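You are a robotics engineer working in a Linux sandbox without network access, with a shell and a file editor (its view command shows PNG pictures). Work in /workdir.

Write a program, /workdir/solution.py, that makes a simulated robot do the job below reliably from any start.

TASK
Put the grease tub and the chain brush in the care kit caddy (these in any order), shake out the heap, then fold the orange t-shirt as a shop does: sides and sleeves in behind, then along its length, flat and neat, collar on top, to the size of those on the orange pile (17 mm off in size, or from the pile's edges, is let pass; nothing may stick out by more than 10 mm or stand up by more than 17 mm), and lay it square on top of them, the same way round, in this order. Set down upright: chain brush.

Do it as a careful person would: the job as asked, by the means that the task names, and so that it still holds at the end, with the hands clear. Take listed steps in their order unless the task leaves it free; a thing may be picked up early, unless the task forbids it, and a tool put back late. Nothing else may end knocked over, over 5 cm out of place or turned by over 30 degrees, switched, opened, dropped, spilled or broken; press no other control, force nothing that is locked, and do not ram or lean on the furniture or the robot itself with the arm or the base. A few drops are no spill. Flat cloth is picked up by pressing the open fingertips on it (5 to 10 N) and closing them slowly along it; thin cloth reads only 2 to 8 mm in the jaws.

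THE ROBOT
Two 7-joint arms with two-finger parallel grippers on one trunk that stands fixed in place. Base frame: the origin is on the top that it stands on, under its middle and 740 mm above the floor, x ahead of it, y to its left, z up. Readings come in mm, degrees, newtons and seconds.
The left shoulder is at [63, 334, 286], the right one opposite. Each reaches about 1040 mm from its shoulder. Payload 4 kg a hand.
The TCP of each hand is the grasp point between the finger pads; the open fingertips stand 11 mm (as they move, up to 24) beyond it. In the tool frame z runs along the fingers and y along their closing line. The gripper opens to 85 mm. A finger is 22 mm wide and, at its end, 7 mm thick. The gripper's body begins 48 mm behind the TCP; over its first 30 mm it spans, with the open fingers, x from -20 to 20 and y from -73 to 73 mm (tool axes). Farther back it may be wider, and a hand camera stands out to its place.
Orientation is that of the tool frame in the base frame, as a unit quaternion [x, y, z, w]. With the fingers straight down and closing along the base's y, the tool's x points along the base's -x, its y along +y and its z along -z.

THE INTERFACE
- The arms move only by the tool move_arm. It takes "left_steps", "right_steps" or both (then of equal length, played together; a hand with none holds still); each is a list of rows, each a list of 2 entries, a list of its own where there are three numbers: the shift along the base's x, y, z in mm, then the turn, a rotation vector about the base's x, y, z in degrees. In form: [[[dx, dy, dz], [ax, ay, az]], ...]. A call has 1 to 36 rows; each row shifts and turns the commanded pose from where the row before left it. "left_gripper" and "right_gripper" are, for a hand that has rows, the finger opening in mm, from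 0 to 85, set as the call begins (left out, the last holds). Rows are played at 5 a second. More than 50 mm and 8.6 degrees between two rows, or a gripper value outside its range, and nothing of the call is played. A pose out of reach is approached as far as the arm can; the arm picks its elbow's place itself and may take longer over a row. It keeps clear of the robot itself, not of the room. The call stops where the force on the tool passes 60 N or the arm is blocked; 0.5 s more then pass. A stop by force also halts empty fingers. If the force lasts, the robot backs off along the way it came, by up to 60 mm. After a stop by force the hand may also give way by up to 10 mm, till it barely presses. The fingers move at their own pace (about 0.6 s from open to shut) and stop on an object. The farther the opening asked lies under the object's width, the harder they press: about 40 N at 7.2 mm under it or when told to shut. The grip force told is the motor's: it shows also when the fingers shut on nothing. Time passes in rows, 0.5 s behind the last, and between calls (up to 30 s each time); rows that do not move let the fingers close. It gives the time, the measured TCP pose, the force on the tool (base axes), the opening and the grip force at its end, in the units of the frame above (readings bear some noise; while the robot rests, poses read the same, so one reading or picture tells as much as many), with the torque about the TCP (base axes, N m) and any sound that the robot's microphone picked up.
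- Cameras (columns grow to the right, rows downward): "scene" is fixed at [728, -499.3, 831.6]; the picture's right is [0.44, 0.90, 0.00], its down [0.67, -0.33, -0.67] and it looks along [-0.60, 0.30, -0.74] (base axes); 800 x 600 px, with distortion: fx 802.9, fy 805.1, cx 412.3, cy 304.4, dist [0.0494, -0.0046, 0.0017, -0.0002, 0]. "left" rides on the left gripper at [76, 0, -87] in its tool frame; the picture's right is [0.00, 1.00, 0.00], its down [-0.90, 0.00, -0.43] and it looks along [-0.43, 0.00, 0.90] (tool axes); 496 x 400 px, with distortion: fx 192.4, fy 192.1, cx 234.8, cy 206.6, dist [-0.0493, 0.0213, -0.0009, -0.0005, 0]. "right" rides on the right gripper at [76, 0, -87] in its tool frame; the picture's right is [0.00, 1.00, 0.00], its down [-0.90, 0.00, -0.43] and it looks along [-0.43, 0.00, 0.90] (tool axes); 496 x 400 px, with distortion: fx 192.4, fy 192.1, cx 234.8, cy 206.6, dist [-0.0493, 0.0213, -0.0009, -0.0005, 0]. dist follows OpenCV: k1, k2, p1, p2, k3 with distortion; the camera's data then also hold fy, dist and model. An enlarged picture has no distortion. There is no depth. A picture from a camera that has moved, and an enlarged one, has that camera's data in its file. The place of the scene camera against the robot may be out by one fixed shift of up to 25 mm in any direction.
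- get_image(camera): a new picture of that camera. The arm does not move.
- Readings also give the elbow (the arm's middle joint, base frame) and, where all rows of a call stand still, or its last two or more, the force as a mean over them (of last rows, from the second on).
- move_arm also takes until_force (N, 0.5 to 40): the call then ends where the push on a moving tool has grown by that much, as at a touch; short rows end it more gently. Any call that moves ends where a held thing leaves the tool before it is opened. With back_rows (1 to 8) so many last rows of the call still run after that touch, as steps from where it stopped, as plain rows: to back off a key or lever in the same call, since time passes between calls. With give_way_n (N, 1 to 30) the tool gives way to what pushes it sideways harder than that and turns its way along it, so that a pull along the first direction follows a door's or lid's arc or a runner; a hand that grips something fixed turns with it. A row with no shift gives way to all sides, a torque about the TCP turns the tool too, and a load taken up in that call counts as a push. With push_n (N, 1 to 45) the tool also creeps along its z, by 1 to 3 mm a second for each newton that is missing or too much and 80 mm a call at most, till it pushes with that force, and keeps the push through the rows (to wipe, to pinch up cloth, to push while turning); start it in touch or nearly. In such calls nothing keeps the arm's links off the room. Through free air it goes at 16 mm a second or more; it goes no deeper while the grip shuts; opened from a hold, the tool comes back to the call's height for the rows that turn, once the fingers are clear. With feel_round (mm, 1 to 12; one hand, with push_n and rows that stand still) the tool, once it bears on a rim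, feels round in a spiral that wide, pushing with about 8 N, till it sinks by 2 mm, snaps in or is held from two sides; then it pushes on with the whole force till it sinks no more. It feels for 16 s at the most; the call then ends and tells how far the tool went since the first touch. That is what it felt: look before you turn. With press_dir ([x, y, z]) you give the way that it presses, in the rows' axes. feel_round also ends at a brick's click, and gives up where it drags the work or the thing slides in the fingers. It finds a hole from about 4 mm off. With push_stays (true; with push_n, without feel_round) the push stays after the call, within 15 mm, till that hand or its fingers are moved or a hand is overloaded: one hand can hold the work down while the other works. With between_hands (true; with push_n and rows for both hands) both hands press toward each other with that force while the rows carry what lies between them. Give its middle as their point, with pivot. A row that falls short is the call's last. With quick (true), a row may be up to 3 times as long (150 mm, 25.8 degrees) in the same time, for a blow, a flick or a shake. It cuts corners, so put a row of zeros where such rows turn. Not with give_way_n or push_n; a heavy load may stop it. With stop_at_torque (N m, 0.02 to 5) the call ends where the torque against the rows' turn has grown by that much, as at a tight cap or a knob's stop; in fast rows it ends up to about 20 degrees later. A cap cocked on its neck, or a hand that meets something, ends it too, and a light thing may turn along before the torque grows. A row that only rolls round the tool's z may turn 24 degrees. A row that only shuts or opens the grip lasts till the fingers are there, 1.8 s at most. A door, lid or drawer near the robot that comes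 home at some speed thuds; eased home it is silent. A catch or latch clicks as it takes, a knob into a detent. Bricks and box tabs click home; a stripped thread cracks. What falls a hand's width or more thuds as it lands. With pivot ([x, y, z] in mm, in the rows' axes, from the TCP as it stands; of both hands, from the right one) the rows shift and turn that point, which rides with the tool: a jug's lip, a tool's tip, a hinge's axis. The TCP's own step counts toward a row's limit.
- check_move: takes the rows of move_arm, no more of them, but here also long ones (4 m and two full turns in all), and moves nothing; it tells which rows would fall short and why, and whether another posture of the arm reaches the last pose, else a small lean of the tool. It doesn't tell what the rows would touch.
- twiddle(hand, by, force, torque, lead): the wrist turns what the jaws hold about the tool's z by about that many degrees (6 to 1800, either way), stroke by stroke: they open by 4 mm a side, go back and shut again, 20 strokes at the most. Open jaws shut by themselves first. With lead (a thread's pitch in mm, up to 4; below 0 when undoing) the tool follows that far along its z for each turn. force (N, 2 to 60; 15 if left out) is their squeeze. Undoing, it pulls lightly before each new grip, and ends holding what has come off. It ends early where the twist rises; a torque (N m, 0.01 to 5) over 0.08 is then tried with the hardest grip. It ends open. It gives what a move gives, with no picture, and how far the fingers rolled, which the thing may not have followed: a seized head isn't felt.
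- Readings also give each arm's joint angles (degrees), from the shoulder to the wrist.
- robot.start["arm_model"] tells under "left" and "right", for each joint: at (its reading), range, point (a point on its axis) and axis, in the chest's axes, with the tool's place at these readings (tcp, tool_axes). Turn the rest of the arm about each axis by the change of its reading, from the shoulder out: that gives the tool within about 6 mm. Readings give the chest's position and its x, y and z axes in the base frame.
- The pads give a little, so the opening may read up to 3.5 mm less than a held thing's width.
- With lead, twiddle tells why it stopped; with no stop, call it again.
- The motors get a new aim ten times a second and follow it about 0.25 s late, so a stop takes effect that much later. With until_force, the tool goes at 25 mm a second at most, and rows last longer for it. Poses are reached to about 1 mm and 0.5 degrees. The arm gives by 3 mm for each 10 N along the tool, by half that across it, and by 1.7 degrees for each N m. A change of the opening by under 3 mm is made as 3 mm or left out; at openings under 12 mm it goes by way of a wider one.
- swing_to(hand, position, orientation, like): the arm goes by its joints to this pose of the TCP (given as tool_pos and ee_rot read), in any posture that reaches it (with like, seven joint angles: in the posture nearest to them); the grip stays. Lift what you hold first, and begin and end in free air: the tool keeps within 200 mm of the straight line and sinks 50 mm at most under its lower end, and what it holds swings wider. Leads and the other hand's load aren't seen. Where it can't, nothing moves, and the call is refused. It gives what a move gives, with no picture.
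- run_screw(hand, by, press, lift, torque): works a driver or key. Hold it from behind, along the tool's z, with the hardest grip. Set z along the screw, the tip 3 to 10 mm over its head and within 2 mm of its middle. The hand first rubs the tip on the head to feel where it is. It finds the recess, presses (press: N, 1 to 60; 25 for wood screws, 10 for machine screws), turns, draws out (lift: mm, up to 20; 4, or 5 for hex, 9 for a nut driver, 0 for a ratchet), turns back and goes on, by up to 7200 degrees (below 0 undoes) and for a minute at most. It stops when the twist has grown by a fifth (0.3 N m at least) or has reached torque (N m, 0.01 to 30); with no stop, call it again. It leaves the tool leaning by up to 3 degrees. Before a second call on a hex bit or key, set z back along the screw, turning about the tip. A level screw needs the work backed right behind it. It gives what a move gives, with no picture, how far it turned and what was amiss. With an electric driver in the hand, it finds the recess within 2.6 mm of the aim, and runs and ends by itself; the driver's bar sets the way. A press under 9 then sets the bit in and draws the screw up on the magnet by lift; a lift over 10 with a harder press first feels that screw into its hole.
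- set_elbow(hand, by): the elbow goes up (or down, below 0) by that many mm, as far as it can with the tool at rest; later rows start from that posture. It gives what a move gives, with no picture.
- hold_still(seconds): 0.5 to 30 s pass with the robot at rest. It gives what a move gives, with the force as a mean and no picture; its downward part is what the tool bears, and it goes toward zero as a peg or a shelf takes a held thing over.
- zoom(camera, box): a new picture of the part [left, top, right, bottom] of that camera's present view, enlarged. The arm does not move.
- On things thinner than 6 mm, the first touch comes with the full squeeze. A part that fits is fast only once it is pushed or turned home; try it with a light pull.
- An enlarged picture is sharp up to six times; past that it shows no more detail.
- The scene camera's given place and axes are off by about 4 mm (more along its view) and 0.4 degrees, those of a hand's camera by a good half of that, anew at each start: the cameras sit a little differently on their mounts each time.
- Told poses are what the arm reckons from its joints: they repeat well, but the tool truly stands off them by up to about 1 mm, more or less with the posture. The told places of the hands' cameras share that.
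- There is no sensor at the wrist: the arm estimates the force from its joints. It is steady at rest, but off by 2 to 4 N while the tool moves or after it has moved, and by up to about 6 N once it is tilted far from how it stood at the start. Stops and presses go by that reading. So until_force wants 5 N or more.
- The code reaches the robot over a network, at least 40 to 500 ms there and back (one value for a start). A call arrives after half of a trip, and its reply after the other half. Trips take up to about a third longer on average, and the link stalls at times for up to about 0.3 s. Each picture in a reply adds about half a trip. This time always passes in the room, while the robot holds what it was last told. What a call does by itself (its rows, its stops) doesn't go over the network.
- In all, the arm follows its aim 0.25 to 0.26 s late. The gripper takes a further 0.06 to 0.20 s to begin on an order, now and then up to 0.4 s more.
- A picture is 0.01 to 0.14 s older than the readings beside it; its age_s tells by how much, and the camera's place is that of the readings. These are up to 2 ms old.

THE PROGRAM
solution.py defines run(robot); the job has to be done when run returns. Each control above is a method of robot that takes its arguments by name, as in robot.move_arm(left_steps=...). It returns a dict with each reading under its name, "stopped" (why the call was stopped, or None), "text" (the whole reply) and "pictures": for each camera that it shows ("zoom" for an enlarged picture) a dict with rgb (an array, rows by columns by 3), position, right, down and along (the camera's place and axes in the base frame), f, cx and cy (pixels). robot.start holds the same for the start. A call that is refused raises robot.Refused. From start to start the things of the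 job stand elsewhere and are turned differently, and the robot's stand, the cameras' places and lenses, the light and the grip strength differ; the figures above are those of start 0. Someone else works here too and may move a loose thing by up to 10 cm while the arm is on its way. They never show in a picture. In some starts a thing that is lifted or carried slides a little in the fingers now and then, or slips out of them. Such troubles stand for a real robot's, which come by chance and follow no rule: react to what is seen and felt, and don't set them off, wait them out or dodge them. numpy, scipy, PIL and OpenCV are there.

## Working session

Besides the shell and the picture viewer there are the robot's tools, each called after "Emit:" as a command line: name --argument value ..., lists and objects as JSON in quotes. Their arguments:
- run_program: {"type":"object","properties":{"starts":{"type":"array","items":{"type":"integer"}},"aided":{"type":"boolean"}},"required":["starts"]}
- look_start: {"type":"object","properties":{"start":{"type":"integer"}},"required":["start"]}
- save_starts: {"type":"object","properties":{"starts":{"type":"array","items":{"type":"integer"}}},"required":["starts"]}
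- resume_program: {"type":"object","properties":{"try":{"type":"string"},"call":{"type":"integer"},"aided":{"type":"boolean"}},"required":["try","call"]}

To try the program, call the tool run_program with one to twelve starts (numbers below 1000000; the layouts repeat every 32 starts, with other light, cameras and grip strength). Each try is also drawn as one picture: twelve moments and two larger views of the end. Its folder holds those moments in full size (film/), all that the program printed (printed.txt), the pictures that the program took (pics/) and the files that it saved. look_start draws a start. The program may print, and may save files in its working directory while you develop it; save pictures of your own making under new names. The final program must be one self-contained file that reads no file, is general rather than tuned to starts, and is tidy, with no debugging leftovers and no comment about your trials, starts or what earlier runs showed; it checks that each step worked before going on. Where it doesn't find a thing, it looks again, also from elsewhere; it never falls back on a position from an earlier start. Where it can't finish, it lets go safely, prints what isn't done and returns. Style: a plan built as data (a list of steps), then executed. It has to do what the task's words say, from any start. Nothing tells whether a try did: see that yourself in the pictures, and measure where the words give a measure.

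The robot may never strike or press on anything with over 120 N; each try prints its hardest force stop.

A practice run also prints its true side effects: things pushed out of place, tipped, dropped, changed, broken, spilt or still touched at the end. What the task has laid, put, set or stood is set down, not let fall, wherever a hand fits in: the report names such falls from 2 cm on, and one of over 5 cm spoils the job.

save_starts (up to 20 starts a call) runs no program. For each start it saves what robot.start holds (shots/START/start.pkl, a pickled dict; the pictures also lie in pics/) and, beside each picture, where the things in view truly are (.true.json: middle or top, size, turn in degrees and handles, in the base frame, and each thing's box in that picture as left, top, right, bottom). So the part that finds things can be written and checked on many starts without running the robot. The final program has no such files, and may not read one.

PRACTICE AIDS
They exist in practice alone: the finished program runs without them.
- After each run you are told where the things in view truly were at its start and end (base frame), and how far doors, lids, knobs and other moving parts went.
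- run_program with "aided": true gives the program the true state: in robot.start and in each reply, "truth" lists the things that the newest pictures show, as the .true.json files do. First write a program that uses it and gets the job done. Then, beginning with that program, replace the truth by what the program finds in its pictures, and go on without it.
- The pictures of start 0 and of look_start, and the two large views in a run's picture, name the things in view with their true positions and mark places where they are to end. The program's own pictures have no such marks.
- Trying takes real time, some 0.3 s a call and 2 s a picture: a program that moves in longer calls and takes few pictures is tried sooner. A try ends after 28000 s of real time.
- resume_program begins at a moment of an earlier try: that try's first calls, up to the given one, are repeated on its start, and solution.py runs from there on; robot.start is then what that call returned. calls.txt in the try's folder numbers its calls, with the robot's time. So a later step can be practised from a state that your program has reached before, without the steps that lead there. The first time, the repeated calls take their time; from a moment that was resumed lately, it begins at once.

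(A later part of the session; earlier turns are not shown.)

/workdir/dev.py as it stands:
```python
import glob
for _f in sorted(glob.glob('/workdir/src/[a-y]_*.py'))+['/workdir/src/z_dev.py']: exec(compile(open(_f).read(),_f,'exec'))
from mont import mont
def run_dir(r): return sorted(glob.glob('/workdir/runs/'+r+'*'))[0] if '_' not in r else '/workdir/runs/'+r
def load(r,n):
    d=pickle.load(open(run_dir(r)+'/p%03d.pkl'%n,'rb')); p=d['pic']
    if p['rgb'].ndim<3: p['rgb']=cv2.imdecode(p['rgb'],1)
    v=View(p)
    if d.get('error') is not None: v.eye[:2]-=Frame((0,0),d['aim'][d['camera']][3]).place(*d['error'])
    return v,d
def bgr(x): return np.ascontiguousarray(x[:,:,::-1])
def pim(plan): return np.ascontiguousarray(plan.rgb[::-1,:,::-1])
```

Emit:
run_program --starts '[112,113,114,115,116,117,118,119,120,121,122,123]' --aided false

```text
start 112: the program ran to its end; ended at 547 s after 310 calls; force stops 0; side effects: none; picture: runs/067_start112/film.png
truly, at the start (base frame, mm): grease tub middle [251.0, -259.0, 19.0], turned -53.0 degrees; care kit caddy top [268.0, -436.0, 4.0], turned -45.0 degrees; chain brush middle [195.0, -305.0, 18.0], turned -58.0 degrees; orange t-shirt middle [290.0, 35.0, 22.0], its own corners (two of the hem, then the upper outer ends) [[249.0, 72.0, 3.0], [297.0, 33.0, 2.0], [247.0, -20.0, 1.0], [378.0, 121.0, 1.0]], the middle of its top edge [341.0, 7.0, 2.0], 22% lying open; wash bottle middle [329.0, -170.0, 49.0], turned -45.0 degrees; yellow polishing cloth middle [482.0, -190.0, 16.0], its own corners [[506.0, -205.0, 1.0], [440.0, -266.0, 1.0], [548.0, -249.0, 48.0], [583.0, -112.0, 1.0]], 27% lying open; care kit caddy middle [299.0, -405.0, 11.0], turned -45.0 degrees; oil bottle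 middle [285.0, -214.0, 44.0], turned -45.0 degrees; bottle cap middle [142.0, -357.0, 10.0], turned -45.0 degrees; bottle cap middle [108.0, -391.0, 10.0], turned -45.0 degrees
truly, at the end (base frame, mm): grease tub middle [320.0, -431.0, 23.0], turned -53.0 degrees; care kit caddy top [268.0, -436.0, 4.0], turned -45.0 degrees; chain brush middle [230.0, -437.0, 22.0], turned -59.0 degrees; orange t-shirt middle [-202.0, 207.0, 74.0], its own corners (two of the hem, then the upper outer ends) [[-162.0, 274.0, 70.0], [-126.0, 245.0, 76.0], [-199.0, 250.0, 74.0], [-163.0, 232.0, 87.0]], the middle of its top edge [-104.0, 257.0, 64.0], 27% lying open; folded orange t-shirt middle [-189.0, 213.0, 52.0], turned -54.0 degrees; folded orange t-shirt middle [-175.0, 213.0, 31.0], turned -53.0 degrees; wash bottle middle [329.0, -170.0, 49.0], turned -45.0 degrees; folded orange t-shirt middle [-183.0, 213.0, 10.0], turned -55.0 degrees; oil bottle middle [285.0, -214.0, 44.0], turned -45.0 degrees; yellow polishing cloth middle [482.0, -190.0, 16.0], its own corners [[506.0, -205.0, 1.0], [440.0, -266.0, 1.0], [548.0, -249.0, 48.0], [583.0, -112.0, 1.0]], 27% lying open
Done: the tub and the brush are in the caddy, and the folded shirt lies on the pile.

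start 113: the program ran to its end; ended at 665 s after 366 calls; force stops 0; side effects: none; picture: runs/067_start113/film.png
truly, at the start (base frame, mm): grease tub middle [356.0, -370.0, 19.0], turned -90.0 degrees; care kit caddy top [375.0, -542.0, 4.0], turned -45.0 degrees; chain brush middle [293.0, -427.0, 18.0], turned -72.0 degrees; orange t-shirt middle [448.0, -73.0, 22.0], its own corners (two of the hem, then the upper outer ends) [[399.0, -47.0, 3.0], [455.0, -72.0, 2.0], [420.0, -137.0, 1.0], [512.0, 33.0, 2.0]], the middle of its top edge [504.0, -87.0, 2.0], 22% lying open; care kit caddy middle [405.0, -511.0, 11.0], turned -45.0 degrees; bottle cap middle [248.0, -463.0, 10.0], turned -45.0 degrees; oil bottle middle [391.0, -320.0, 44.0], turned -45.0 degrees; bottle cap middle [214.0, -497.0, 10.0], turned -45.0 degrees; wash bottle middle [435.0, -276.0, 49.0], turned -45.0 degrees; yellow polishing cloth middle [588.0, -296.0, 16.0], its own corners [[612.0, -311.0, 1.0], [546.0, -372.0, 1.0], [654.0, -355.0, 48.0], [689.0, -218.0, 1.0]], 27% lying open
truly, at the end (base frame, mm): grease tub middle [424.0, -530.0, 23.0], turned -90.0 degrees; care kit caddy top [375.0, -542.0, 4.0], turned -45.0 degrees; chain brush middle [339.0, -536.0, 22.0], turned -71.0 degrees; orange t-shirt middle [-146.0, 137.0, 74.0], its own corners (two of the hem, then the upper outer ends) [[-137.0, 222.0, 76.0], [-104.0, 205.0, 76.0], [-182.0, 156.0, 71.0], [-129.0, 124.0, 83.0]], the middle of its top edge [-90.0, 234.0, 71.0], 27% lying open; folded orange t-shirt middle [-140.0, 159.0, 52.0], turned -23.0 degrees; folded orange t-shirt middle [-132.0, 166.0, 31.0], turned -22.0 degrees; folded orange t-shirt middle [-141.0, 164.0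, 10.0], turned -24.0 degrees; wash bottle middle [435.0, -276.0, 49.0], turned -45.0 degrees; oil bottle middle [391.0, -320.0, 44.0], turned -45.0 degrees
Done: the tub and the brush are in the caddy, and the folded shirt lies on the pile.

start 114: the program ran to its end; ended at 496 s after 278 calls; force stops 0; side effects: none; picture: runs/067_start114/film.png
truly, at the start (base frame, mm): grease tub middle [323.0, -334.0, 19.0], turned -40.0 degrees; care kit caddy top [339.0, -507.0, 4.0], turned -45.0 degrees; chain brush middle [261.0, -370.0, 18.0], turned -47.0 degrees; orange t-shirt middle [352.0, -18.0, 22.0], its own corners (two of the hem, then the upper outer ends) [[296.0, -20.0, 3.0], [358.0, -14.0, 2.0], [358.0, -88.0, 1.0], [355.0, 105.0, 2.0]], the middle of its top edge [408.0, -3.0, 2.0], 22% lying open; care kit caddy middle [370.0, -476.0, 11.0], turned -45.0 degrees; wash bottle middle [400.0, -241.0, 49.0], turned -45.0 degrees; yellow polishing cloth middle [553.0, -261.0, 16.0], its own corners [[577.0, -275.0, 1.0], [511.0, -337.0, 1.0], [618.0, -320.0, 48.0], [653.0, -183.0, 1.0]], 27% lying open; bottle cap middle [213.0, -428.0, 10.0], turned -45.0 degrees; oil bottle middle [356.0, -285.0, 44.0], turned -45.0 degrees; bottle cap middle [179.0, -462.0, 10.0], turned -45.0 degrees
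truly, at the end (base frame, mm): grease tub middle [389.0, -497.0, 23.0], turned -39.0 degrees; care kit caddy top [339.0, -507.0, 4.0], turned -45.0 degrees; chain brush middle [305.0, -505.0, 22.0], turned -46.0 degrees; orange t-shirt middle [-197.0, 139.0, 74.0], its own corners (two of the hem, then the upper outer ends) [[-141.0, 189.0, 66.0], [-116.0, 152.0, 66.0], [-178.0, 175.0, 75.0], [-153.0, 116.0, 78.0]], the middle of its top edge [-90.0, 177.0, 64.0], 28% lying open; folded orange t-shirt middle [-183.0, 147.0, 52.0], turned -70.0 degrees; folded orange t-shirt middle [-176.0, 150.0, 31.0], turned -69.0 degrees; folded orange t-shirt middle [-185.0, 154.0, 10.0], turned -72.0 degrees; wash bottle middle [400.0, -241.0, 49.0], turned -45.0 degrees; oil bottle middle [356.0, -285.0, 44.0], turned -45.0 degrees
Done: the tub and the brush are in the caddy, and the folded shirt lies on the pile.

start 115: the program ran to its end; ended at 483 s after 272 calls; force stops 0; side effects: none; picture: runs/067_start115/film.png
truly, at the start (base frame, mm): grease tub middle [277.0, -288.0, 19.0], turned -160.0 degrees; care kit caddy top [304.0, -471.0, 4.0], turned -45.0 degrees; chain brush middle [233.0, -348.0, 18.0], turned -53.0 degrees; orange t-shirt middle [389.0, -5.0, 22.0], its own corners (two of the hem, then the upper outer ends) [[333.0, 2.0, 3.0], [395.0, -2.0, 2.0], [384.0, -75.0, 1.0], [411.0, 116.0, 2.0]], the middle of its top edge [446.0, 2.0, 2.0], 22% lying open; care kit caddy middle [335.0, -440.0, 11.0], turned -45.0 degrees; wash bottle middle [364.0, -206.0, 49.0], turned -45.0 degrees; bottle cap middle [178.0, -392.0, 10.0], turned -45.0 degrees; bottle cap middle [144.0, -426.0, 10.0], turned -45.0 degrees; yellow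 polishing cloth middle [517.0, -225.0, 16.0], its own corners [[541.0, -240.0, 1.0], [476.0, -301.0, 1.0], [583.0, -285.0, 48.0], [618.0, -147.0, 1.0]], 27% lying open; oil bottle middle [320.0, -250.0, 44.0], turned -45.0 degrees
truly, at the end (base frame, mm): grease tub middle [352.0, -466.0, 23.0], turned -160.0 degrees; care kit caddy top [304.0, -471.0, 4.0], turned -45.0 degrees; chain brush middle [266.0, -473.0, 22.0], turned -54.0 degrees; orange t-shirt middle [-196.0, 188.0, 74.0], its own corners (two of the hem, then the upper outer ends) [[-179.0, 260.0, 69.0], [-113.0, 245.0, 72.0], [-197.0, 230.0, 72.0], [-148.0, 206.0, 75.0]], the middle of its top edge [-132.0, 287.0, 64.0], 28% lying open; folded orange t-shirt middle [-186.0, 196.0, 52.0], turned -32.0 degrees; folded orange t-shirt middle [-181.0, 207.0, 31.0], turned -31.0 degrees; folded orange t-shirt middle [-190.0, 206.0, 10.0], turned -34.0 degrees; wash bottle middle [364.0, -206.0, 49.0], turned -45.0 degrees; oil bottle middle [320.0, -250.0, 44.0], turned -45.0 degrees
Done: the tub and the brush are in the caddy, and the folded shirt lies on the pile.

start 116: the program ran to its end; ended at 558 s after 282 calls; force stops 0; side effects: none; picture: runs/067_start116/film.png
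truly, at the start (base frame, mm): grease tub middle [259.0, -289.0, 19.0], turned -45.0 degrees; care kit caddy top [304.0, -471.0, 4.0], turned -45.0 degrees; chain brush middle [218.0, -342.0, 18.0], turned -44.0 degrees; orange t-shirt middle [358.0, 23.0, 22.0], its own corners (two of the hem, then the upper outer ends) [[302.0, 24.0, 3.0], [364.0, 26.0, 2.0], [360.0, -47.0, 1.0], [368.0, 145.0, 2.0]], the middle of its top edge [414.0, 34.0, 2.0], 22% lying open; care kit caddy middle [335.0, -440.0, 11.0], turned -45.0 degrees; wash bottle middle [364.0, -206.0, 49.0], turned -45.0 degrees; bottle cap middle [178.0, -392.0, 10.0], turned -45.0 degrees; oil bottle middle [320.0, -250.0, 44.0], turned -45.0 degrees; yellow polishing cloth middle [517.0, -225.0, 16.0], its own corners [[541.0, -240.0, 1.0], [476.0, -301.0, 1.0], [583.0, -285.0, 48.0], [618.0, -147.0, 1.0]], 27% lying open; bottle cap middle [144.0, -426.0, 10.0], turned -45.0 degrees
truly, at the end (base frame, mm): grease tub middle [351.0, -461.0, 23.0], turned -46.0 degrees; care kit caddy top [304.0, -471.0, 4.0], turned -45.0 degrees; chain brush middle [269.0, -470.0, 22.0], turned -45.0 degrees; orange t-shirt middle [-214.0, 189.0, 74.0], its own corners (two of the hem, then the upper outer ends) [[-197.0, 268.0, 70.0], [-149.0, 242.0, 72.0], [-233.0, 238.0, 73.0], [-156.0, 204.0, 76.0]], the middle of its top edge [-133.0, 281.0, 64.0], 28% lying open; folded orange t-shirt middle [-202.0, 205.0, 52.0], turned -33.0 degrees; folded orange t-shirt middle [-197.0, 217.0, 31.0], turned -32.0 degrees; folded orange t-shirt middle [-205.0, 215.0, 10.0], turned -35.0 degrees; wash bottle middle [364.0, -206.0, 49.0], turned -45.0 degrees; oil bottle middle [320.0, -250.0, 44.0], turned -45.0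 degrees
Could not put the chain brush in the caddy: the chain brush is not in the jaws.
Done: the tub and the brush are in the caddy, and the folded shirt lies on the pile.

start 117: the program ran to its end; ended at 495 s after 288 calls; force stops 0; side effects: none; picture: runs/067_start117/film.png
truly, at the start (base frame, mm): grease tub middle [274.0, -288.0, 19.0], turned -48.0 degrees; care kit caddy top [304.0, -471.0, 4.0], turned -45.0 degrees; chain brush middle [219.0, -344.0, 18.0], turned -59.0 degrees; orange t-shirt middle [324.0, -4.0, 22.0], its own corners (two of the hem, then the upper outer ends) [[268.0, -5.0, 3.0], [330.0, -1.0, 2.0], [328.0, -74.0, 1.0], [331.0, 118.0, 1.0]], the middle of its top edge [380.0, 9.0, 2.0], 22% lying open; yellow polishing cloth middle [517.0, -226.0, 16.0], its own corners [[541.0, -240.0, 1.0], [475.0, -301.0, 1.0], [583.0, -285.0, 48.0], [618.0, -148.0, 1.0]], 27% lying open; wash bottle middle [364.0, -206.0, 49.0], turned -45.0 degrees; care kit caddy middle [334.0, -441.0, 11.0], turned -45.0 degrees; oil bottle middle [320.0, -250.0, 44.0], turned -45.0 degrees
truly, at the end (base frame, mm): grease tub middle [351.0, -469.0, 23.0], turned -50.0 degrees; care kit caddy top [304.0, -471.0, 4.0], turned -45.0 degrees; chain brush middle [267.0, -475.0, 22.0], turned -60.0 degrees; orange t-shirt middle [-237.0, 172.0, 75.0], its own corners (two of the hem, then the upper outer ends) [[-228.0, 231.0, 68.0], [-179.0, 230.0, 68.0], [-253.0, 195.0, 74.0], [-212.0, 228.0, 81.0]], the middle of its top edge [-174.0, 275.0, 65.0], 28% lying open; folded orange t-shirt middle [-230.0, 180.0, 52.0], turned -27.0 degrees; folded orange t-shirt middle [-223.0, 188.0, 31.0], turned -26.0 degrees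; folded orange t-shirt middle [-232.0, 187.0, 10.0], turned -29.0 degrees; wash bottle middle [364.0, -206.0, 49.0], turned -45.0 degrees; oil bottle middle [320.0, -250.0, 44.0], turned -45.0 degrees
Could not put the grease tub in the caddy: the grease tub is not in the jaws.
Done: the tub and the brush are in the caddy, and the folded shirt lies on the pile.

start 118: the program ran to its end; ended at 569 s after 300 calls; force stops 0; side effects: none; picture: runs/067_start118/film.png
truly, at the start (base frame, mm): grease tub middle [285.0, -296.0, 19.0], turned -42.0 degrees; care kit caddy top [304.0, -471.0, 4.0], turned -45.0 degrees; chain brush middle [216.0, -325.0, 18.0], turned -42.0 degrees; orange t-shirt middle [311.0, -17.0, 22.0], its own corners (two of the hem, then the upper outer ends) [[258.0, 0.0, 3.0], [318.0, -16.0, 2.0], [294.0, -85.0, 1.0], [356.0, 97.0, 2.0]], the middle of its top edge [369.0, -22.0, 2.0], 22% lying open; care kit caddy middle [335.0, -440.0, 11.0], turned -45.0 degrees; wash bottle middle [364.0, -206.0, 49.0], turned -45.0 degrees; yellow polishing cloth middle [517.0, -225.0, 16.0], its own corners [[541.0, -240.0, 1.0], [476.0, -301.0, 1.0], [583.0, -285.0, 48.0], [618.0, -147.0, 1.0]], 27% lying open; oil bottle middle [320.0, -250.0, 44.0], turned -45.0 degrees; bottle cap middle [178.0, -392.0, 10.0], turned -45.0 degrees; bottle cap middle [144.0, -426.0, 10.0], turned -45.0 degrees
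truly, at the end (base frame, mm): grease tub middle [354.0, -465.0, 23.0], turned -42.0 degrees; care kit caddy top [304.0, -471.0, 4.0], turned -45.0 degrees; chain brush middle [272.0, -472.0, 22.0], turned -42.0 degrees; orange t-shirt middle [-213.0, 235.0, 74.0], its own corners (two of the hem, then the upper outer ends) [[-156.0, 298.0, 70.0], [-131.0, 239.0, 72.0], [-218.0, 269.0, 71.0], [-159.0, 245.0, 85.0]], the middle of its top edge [-96.0, 278.0, 63.0], 28% lying open; folded orange t-shirt middle [-198.0, 228.0, 52.0], turned -64.0 degrees; folded orange t-shirt middle [-188.0, 230.0, 31.0], turned -63.0 degrees; folded orange t-shirt middle [-198.0, 233.0, 10.0], turned -66.0 degrees; wash bottle middle [364.0, -206.0, 49.0], turned -45.0 degrees; oil bottle middle [320.0, -250.0, 44.0], turned -45.0 degrees
Done: the tub and the brush are in the caddy, and the folded shirt lies on the pile.

start 119: the program ran to its end; ended at 559 s after 266 calls; force stops 0; side effects: none; picture: runs/067_start119/film.png
truly, at the start (base frame, mm): grease tub middle [269.0, -286.0, 19.0], turned -53.0 degrees; care kit caddy top [304.0, -471.0, 4.0], turned -45.0 degrees; chain brush middle [217.0, -342.0, 18.0], turned -44.0 degrees; orange t-shirt middle [341.0, 7.0, 22.0], its own corners (two of the hem, then the upper outer ends) [[288.0, 24.0, 3.0], [348.0, 8.0, 2.0], [323.0, -61.0, 1.0], [387.0, 121.0, 2.0]], the middle of its top edge [398.0, 1.0, 2.0], 22% lying open; care kit caddy middle [335.0, -440.0, 11.0], turned -45.0 degrees; oil bottle middle [320.0, -250.0, 44.0], turned -45.0 degrees; yellow polishing cloth middle [517.0, -225.0, 16.0], its own corners [[541.0, -240.0, 1.0], [476.0, -301.0, 1.0], [583.0, -285.0,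 48.0], [618.0, -147.0, 1.0]], 27% lying open; wash bottle middle [364.0, -206.0, 49.0], turned -45.0 degrees; bottle cap middle [178.0, -392.0, 10.0], turned -45.0 degrees; bottle cap middle [144.0, -426.0, 10.0], turned -45.0 degrees
truly, at the end (base frame, mm): grease tub middle [352.0, -464.0, 23.0], turned -53.0 degrees; care kit caddy top [304.0, -471.0, 4.0], turned -45.0 degrees; chain brush middle [266.0, -469.0, 22.0], turned -46.0 degrees; orange t-shirt middle [-220.0, 101.0, 74.0], its own corners (two of the hem, then the upper outer ends) [[-190.0, 166.0, 72.0], [-146.0, 145.0, 66.0], [-238.0, 130.0, 75.0], [-169.0, 116.0, 80.0]], the middle of its top edge [-138.0, 176.0, 64.0], 25% lying open; folded orange t-shirt middle [-209.0, 107.0, 52.0], turned -45.0 degrees; folded orange t-shirt middle [-200.0, 114.0, 31.0], turned -44.0 degrees; folded orange t-shirt middle [-208.0, 111.0, 10.0], turned -47.0 degrees; wash bottle middle [364.0, -206.0, 49.0], turned -45.0 degrees; oil bottle middle [320.0, -250.0, 44.0], turned -45.0 degrees
Done: the tub and the brush are in the caddy, and the folded shirt lies on the pile.

start 120: the program ran to its end; ended at 487 s after 286 calls; force stops 0; side effects: none; picture: runs/067_start120/film.png
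truly, at the start (base frame, mm): grease tub middle [282.0, -292.0, 19.0], turned -41.0 degrees; care kit caddy top [304.0, -471.0, 4.0], turned -45.0 degrees; chain brush middle [242.0, -362.0, 18.0], turned -52.0 degrees; orange t-shirt middle [308.0, 20.0, 22.0], its own corners (two of the hem, then the upper outer ends) [[256.0, 42.0, 3.0], [315.0, 21.0, 2.0], [284.0, -46.0, 1.0], [362.0, 130.0, 2.0]], the middle of its top edge [365.0, 10.0, 2.0], 22% lying open; yellow polishing cloth middle [517.0, -225.0, 16.0], its own corners [[541.0, -240.0, 1.0], [476.0, -301.0, 1.0], [583.0, -285.0, 48.0], [618.0, -147.0, 1.0]], 27% lying open; wash bottle middle [364.0, -206.0, 49.0], turned -45.0 degrees; care kit caddy middle [335.0, -440.0, 11.0], turned -45.0 degrees; oil bottle middle [320.0, -250.0, 44.0], turned -45.0 degrees; bottle cap middle [178.0, -392.0, 10.0], turned -45.0 degrees; bottle cap middle [144.0, -426.0, 10.0], turned -45.0 degrees
truly, at the end (base frame, mm): grease tub middle [354.0, -467.0, 23.0], turned -41.0 degrees; care kit caddy top [304.0, -471.0, 4.0], turned -45.0 degrees; chain brush middle [268.0, -473.0, 22.0], turned -52.0 degrees; orange t-shirt middle [-195.0, 178.0, 75.0], its own corners (two of the hem, then the upper outer ends) [[-152.0, 244.0, 71.0], [-134.0, 169.0, 74.0], [-134.0, 209.0, 81.0], [-156.0, 209.0, 87.0]], the middle of its top edge [-88.0, 231.0, 64.0], 27% lying open; folded orange t-shirt middle [-178.0, 185.0, 52.0], turned -64.0 degrees; folded orange t-shirt middle [-168.0, 186.0, 31.0], turned -63.0 degrees; folded orange t-shirt middle [-178.0, 189.0, 10.0], turned -66.0 degrees; wash bottle middle [364.0, -206.0, 49.0], turned -45.0 degrees; oil bottle middle [321.0, -251.0, 44.0], turned -45.0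 degrees
Done: the tub and the brush are in the caddy, and the folded shirt lies on the pile.

start 121: the program ran to its end; ended at 547 s after 311 calls; force stops 0; side effects: none; picture: runs/067_start121/film.png
truly, at the start (base frame, mm): grease tub middle [275.0, -300.0, 19.0], turned -50.0 degrees; care kit caddy top [304.0, -471.0, 4.0], turned -45.0 degrees; chain brush middle [226.0, -348.0, 18.0], turned -34.0 degrees; orange t-shirt middle [346.0, 0.0, 22.0], its own corners (two of the hem, then the upper outer ends) [[290.0, 4.0, 3.0], [352.0, 3.0, 2.0], [344.0, -70.0, 1.0], [363.0, 122.0, 2.0]], the middle of its top edge [403.0, 9.0, 2.0], 22% lying open; care kit caddy middle [335.0, -440.0, 11.0], turned -45.0 degrees; oil bottle middle [320.0, -250.0, 44.0], turned -45.0 degrees; wash bottle middle [364.0, -206.0, 49.0], turned -45.0 degrees; yellow polishing cloth middle [517.0, -225.0, 16.0], its own corners [[541.0, -240.0, 1.0], [476.0, -301.0, 1.0], [583.0, -285.0, 48.0], [618.0, -147.0, 1.0]], 27% lying open; bottle cap middle [178.0, -392.0, 10.0], turned -45.0 degrees; bottle cap middle [144.0, -426.0, 10.0], turned -45.0 degrees
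truly, at the end (base frame, mm): grease tub middle [355.0, -464.0, 23.0], turned -50.0 degrees; care kit caddy top [304.0, -471.0, 4.0], turned -45.0 degrees; chain brush middle [266.0, -471.0, 22.0], turned -35.0 degrees; orange t-shirt middle [-256.0, 183.0, 73.0], its own corners (two of the hem, then the upper outer ends) [[-229.0, 257.0, 69.0], [-166.0, 226.0, 74.0], [-254.0, 230.0, 73.0], [-204.0, 193.0, 77.0]], the middle of its top edge [-177.0, 271.0, 60.0], 27% lying open; folded orange t-shirt middle [-242.0, 172.0, 52.0], turned -37.0 degrees; folded orange t-shirt middle [-236.0, 185.0, 31.0], turned -36.0 degrees; folded orange t-shirt middle [-244.0, 183.0, 10.0], turned -39.0 degrees; wash bottle middle [364.0, -206.0, 49.0], turned -45.0 degrees; oil bottle middle [320.0, -250.0, 44.0], turned -45.0 degrees
Done: the tub and the brush are in the caddy, and the folded shirt lies on the pile.

start 122: the program ran to its end; ended at 620 s after 315 calls; force stops 0; side effects: none; picture: runs/067_start122/film.png
truly, at the start (base frame, mm): grease tub middle [277.0, -307.0, 19.0], turned -50.0 degrees; care kit caddy top [304.0, -471.0, 4.0], turned -45.0 degrees; chain brush middle [218.0, -354.0, 18.0], turned -44.0 degrees; orange t-shirt middle [308.0, 1.0, 22.0], its own corners (two of the hem, then the upper outer ends) [[255.0, 18.0, 3.0], [314.0, 2.0, 2.0], [289.0, -67.0, 1.0], [354.0, 114.0, 2.0]], the middle of its top edge [365.0, -5.0, 2.0], 22% lying open; care kit caddy middle [334.0, -441.0, 11.0], turned -45.0 degrees; wash bottle middle [364.0, -206.0, 49.0], turned -45.0 degrees; yellow polishing cloth middle [517.0, -226.0, 16.0], its own corners [[541.0, -240.0, 1.0], [475.0, -301.0, 1.0], [583.0, -285.0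, 48.0], [618.0, -148.0, 1.0]], 27% lying open; oil bottle middle [320.0, -250.0, 44.0], turned -45.0 degrees; bottle cap middle [177.0, -392.0, 10.0], turned -45.0 degrees; bottle cap middle [144.0, -426.0, 10.0], turned -45.0 degrees
truly, at the end (base frame, mm): grease tub middle [355.0, -460.0, 23.0], turned -51.0 degrees; care kit caddy top [304.0, -471.0, 4.0], turned -45.0 degrees; chain brush middle [269.0, -467.0, 22.0], turned -45.0 degrees; orange t-shirt middle [-240.0, 151.0, 74.0], its own corners (two of the hem, then the upper outer ends) [[-256.0, 244.0, 70.0], [-184.0, 221.0, 71.0], [-274.0, 165.0, 74.0], [-218.0, 141.0, 73.0]], the middle of its top edge [-194.0, 256.0, 66.0], 27% lying open; folded orange t-shirt middle [-232.0, 162.0, 52.0], turned -18.0 degrees; folded orange t-shirt middle [-225.0, 167.0, 31.0], turned -17.0 degrees; folded orange t-shirt middle [-231.0, 163.0, 10.0], turned -19.0 degrees; wash bottle middle [364.0, -206.0, 49.0], turned -45.0 degrees; oil bottle middle [320.0, -250.0, 44.0], turned -45.0 degrees
Done: the tub and the brush are in the caddy, and the folded shirt lies on the pile.

start 123: the program ran to its end; ended at 470 s after 211 calls; force stops 0; side effects: club tee is still touched; picture: runs/067_start123/film.png
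truly, at the start (base frame, mm): grease tub middle [351.0, -361.0, 19.0], turned -44.0 degrees; care kit caddy top [374.0, -542.0, 4.0], turned -45.0 degrees; chain brush middle [298.0, -421.0, 18.0], turned -69.0 degrees; orange t-shirt middle [409.0, -80.0, 22.0], its own corners (two of the hem, then the upper outer ends) [[354.0, -74.0, 3.0], [416.0, -78.0, 2.0], [405.0, -150.0, 1.0], [431.0, 41.0, 1.0]], the middle of its top edge [467.0, -74.0, 2.0], 22% lying open; care kit caddy middle [405.0, -511.0, 11.0], turned -45.0 degrees; bottle cap middle [248.0, -463.0, 10.0], turned -45.0 degrees; bottle cap middle [214.0, -497.0, 10.0], turned -45.0 degrees; wash bottle middle [435.0, -276.0, 49.0], turned -45.0 degrees; oil bottle middle [391.0, -320.0, 44.0], turned -45.0 degrees; yellow polishing cloth middle [588.0, -296.0, 16.0], its own corners [[612.0, -311.0, 1.0], [546.0, -372.0, 1.0], [654.0, -356.0, 48.0], [689.0, -218.0, 1.0]], 27% lying open
truly, at the end (base frame, mm): grease tub middle [421.0, -530.0, 23.0], turned -45.0 degrees; care kit caddy top [374.0, -542.0, 4.0], turned -45.0 degrees; chain brush middle [337.0, -536.0, 22.0], turned -70.0 degrees; orange t-shirt middle [-186.0, 67.0, 82.0], its own corners (two of the hem, then the upper outer ends) [[-186.0, 123.0, 115.0], [-150.0, 84.0, 105.0], [-182.0, 119.0, 78.0], [-146.0, 83.0, 90.0]], the middle of its top edge [-195.0, 50.0, 95.0], 19% lying open; folded orange t-shirt middle [-152.0, 98.0, 52.0], turned -49.0 degrees; folded orange t-shirt middle [-141.0, 102.0, 31.0], turned -48.0 degrees; folded orange t-shirt middle [-148.0, 100.0, 10.0], turned -50.0 degrees; battery middle [-500.0, -129.0, 14.0], turned 45.0 degrees; battery middle [-469.0, -161.0, 14.0], turned 45.0 degrees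; reflector middle [-608.0, -35.0, 15.0], turned 45.0 degrees
Could not lay the shirt on the pile: stopped in row 12 (left hand): the arm was blocked (arm near the other arm); the commanded pose is now the measured one.
Not done: lay the shirt on the pile; pat the shirt flat; smooth the collar; draw the shirt square; pat down what still stands up; get the shirt square and flat on the pile.
```

```bash
cd /workdir; cat > truth_067.json <<'E'
{"112":[-189,213,-54,-104,257],"113":[-140,159,-23,-90,234],"114":[-183,147,-70,-90,177],"115":[-186,196,-32,-132,287],"116":[-202,205,-33,-133,281],"117":[-230,180,-27,-174,275],"118":[-198,228,-64,-96,278],"119":[-209,107,-45,-138,176],"120":[-178,185,-64,-88,231],"121":[-242,172,-37,-177,271],"122":[-232,162,-18,-194,256],"123":[-152,98,-49,-90,160]}
E
cat uv.py; cat uw.py; ls runs | tail -15
```

```text
"uv.py RUN [all]: the laid shirt against the true pile, from an unaided run's pictures; truth.txt holds the reported end places"
from dev import *
import sys,re,json
def views(d):
    out=[]
    for f in sorted(glob.glob(d+'/pics/*_zoom.png')):
        j=json.load(open(f[:-4]+'.json')); j['rgb']=cv2.imread(f)[...,::-1]; v=View(j); v.name=f[-12:-9]
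        out.append(v)
    return out
def pile_sets(d):
    vs=views(d); i=[k for k,v in enumerate(vs) if v.eye[0]<-60][-1]
    vs=[v for v in vs if v.eye[0]<-60]
    first=1 if len(vs)%3==1 else len(vs)%3 or 3
    return vs[:first],[vs[k:k+3] for k in range(first,len(vs),3)]
def measure(vs,F):
    X,Y=np.meshgrid(np.arange(125,-125,-1.),np.arange(140,-140,-1.)); G=F.place(X,Y); H=relief(vs,G,np.arange(58,124,1.5)); Z=np.maximum(ndimage.gaussian_filter(H,3),70)
    px=vs[0].project(np.dstack([G,Z])).astype(np.float32); im=cv2.remap(cv2.GaussianBlur(vs[0].rgb,(0,0),0.4),px[...,0],px[...,1],cv2.INTER_LINEAR)
    col=ndimage.binary_fill_holes(closed(orange(im),9))
    m=blobs(opened(ndimage.binary_fill_holes(col&((H>73)|(Y>50)&(abs(X)<45)&(H>64))),4),100)[0]
    xs=[np.nanmedian(f(np.where(m,X,np.nan)[60:220],1)) for f in (np.nanmin,np.nanmax)]; fold=np.nanmedian(np.nanmin(np.where(m,Y,np.nan)[:,65:185],0))
    inner=ndimage.distance_transform_edt(m)>9; Hs=ndimage.gaussian_filter(H,3)
    txt='x %4d..%3d (%4d..%3d) y %4d(%4d)..%3d len %d top %d med %d'%(*xs,X[m].min(),X[m].max(),fold,Y[m].min(),Y[m].max(),Y[m].max()-Y[m].min(),Hs[inner].max()-62,np.median(H[m])-62)
    im=bgr(im); im=np.clip(im*200./np.median(im[...,2][m]),0,255).astype(np.uint8)
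    for c in cv2.findContours(m.astype(np.uint8),cv2.RETR_LIST,cv2.CHAIN_APPROX_NONE)[0]: im[c[::4,0,1],c[::4,0,0]]=(255,255,0)
    cv2.rectangle(im,(30,25),(219,254),(255,255,255),1)
    return im,txt
if __name__=='__main__':
    run_=sys.argv[1]; T=json.load(open('truth_%s.json'%run_)); ims=[]
    for s,(x,y,yaw,nx,ny) in T.items():
        if len(sys.argv)>2 and s not in sys.argv[2:]: continue
        F=Frame((BENCH.T@[x,y,0])[:2],135+yaw); sets=pile_sets('runs/%s_start%s'%(run_,s))[1]
        for k,vs in enumerate(sets if len(sys.argv)>2 else sets[-1:]):
            try: im,txt=measure(vs,F)
            except Exception as e: print(s,'no shirt'); continue
            print(s,vs[0].name,txt,'neck',F.own((BENCH.T@[nx,ny,0])[:2]).round(),'sets',len(sets)); cv2.putText(im,s+' '+vs[0].name,(3,16),0,0.5,(0,255,255),2); ims.append(im)
    n=6; ims+=[ims[0]*0]*(-len(ims)%n)
    cv2.imwrite('v/a.png',np.vstack([np.hstack(ims[i:i+n]) for i in range(0,len(ims),n)]))
"uw.py RUN [starts]: what the program itself measured at the pile"
from uv import *
def yaw_of(v):
    x=np.cross(v.axes[0],-0.43*v.axes[1]+0.9*v.axes[2]); # tool y x tool z
    z=unit(-0.43*v.axes[1]+0.9*v.axes[2]); y=v.axes[0]; A=np.column_stack([np.cross(y,z),y,z])
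    return pose_from_reading(np.zeros(3),Rotation.from_matrix(BENCH@A).as_quat())[3]
def cam_error(d):
    vs=views(d)[:2]; j=sorted(glob.glob(d+'/pics/*_left.png'))[1]; p=json.load(open(j[:-4]+'.json')); p['rgb']=cv2.imread(j)[...,::-1]
    plan=View(p).plan(*CLOTH_AREA,20,2); centre=np.clip(plan.grid[cloth_mask(plan)].mean(0),[120,150],[290,250])
    seen=[warm_hue(v.plan(centre-140,centre+140,10).rgb)[1] for v in vs]
    _,score,_,peak=cv2.minMaxLoc(cv2.matchTemplate(seen[0],seen[1][20:-20,20:-20],cv2.TM_CCOEFF_NORMED))
    return Frame((20,20),-100).own(peak)/2,score
class J: pass
class A:
    def travel(s,*a,**k): pass
    def untwist(s,*a): pass
def setup(run_,s):
    d='runs/%s_start%s'%(run_,s); e,score=cam_error(d); first,sets=pile_sets(d)
    for v in first+sum(sets,[]): v.eye[:2]-=Frame((0,0),yaw_of(v)).place(*e*(score>0.9))
    v=first[-1]; c=v.on_level([np.array(v.rgb.shape[1::-1])/2],52)[0]
    for _ in range(2):
        plan=v.plan(c-190,c+190,52); mask=cloth_mask(plan); c=plan.grid[mask].mean(0)
    pile,mis=min([fit_outline(plan,mask,FOLDED,Frame(c+113*toward(a),a)) for a in (60,90,120)],key=lambda f:np.abs(f[1]).mean())
    return e,score,pile,sets
import dev
def own_view(pile,vs):
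    job=J(); job.relief=None; job.pile=pile; job.arms=A(); it=iter(vs); top_shirt.__globals__['close_view']=lambda *a:next(it); top_shirt.__globals__['log']=lambda *a:None
    return top_shirt(job)
if __name__=='__main__':
    run_=sys.argv[1]; T=json.load(open('truth_%s.json'%run_))
    for s,(x,y,yaw,nx,ny) in T.items():
        if len(sys.argv)>2 and s not in sys.argv[2:]: continue
        F=Frame((BENCH.T@[x,y,0])[:2],135+yaw); e,score,pile,sets=setup(run_,s)
        print(s,'cam',e.round(1),round(score,2),'pile middle err',F.own(pile.place(*PILE_MIDDLE)).round(1),round(pile.angle-F.angle,1),'at',F.origin.round())
        for vs in (sets if len(sys.argv)>2 else sets[:1]+sets[-1:]):
            own,h=own_view(pile,vs); print('   ',vs[0].name,(top_edges(own)-PILE_MIDDLE).round().tolist(),'h',h.max().round(),np.median(h).round(),[ (p-PILE_MIDDLE).round().astype(int).tolist() for p in humps(own,h,32)],'eye',vs[0].eye.round(),vs[1].eye.round(),vs[2].eye.round())
064_start111
065_start101
066_start101
067_start112
067_start113
067_start114
067_start115
067_start116
067_start117
067_start118
067_start119
067_start120
067_start121
067_start122
067_start123
```

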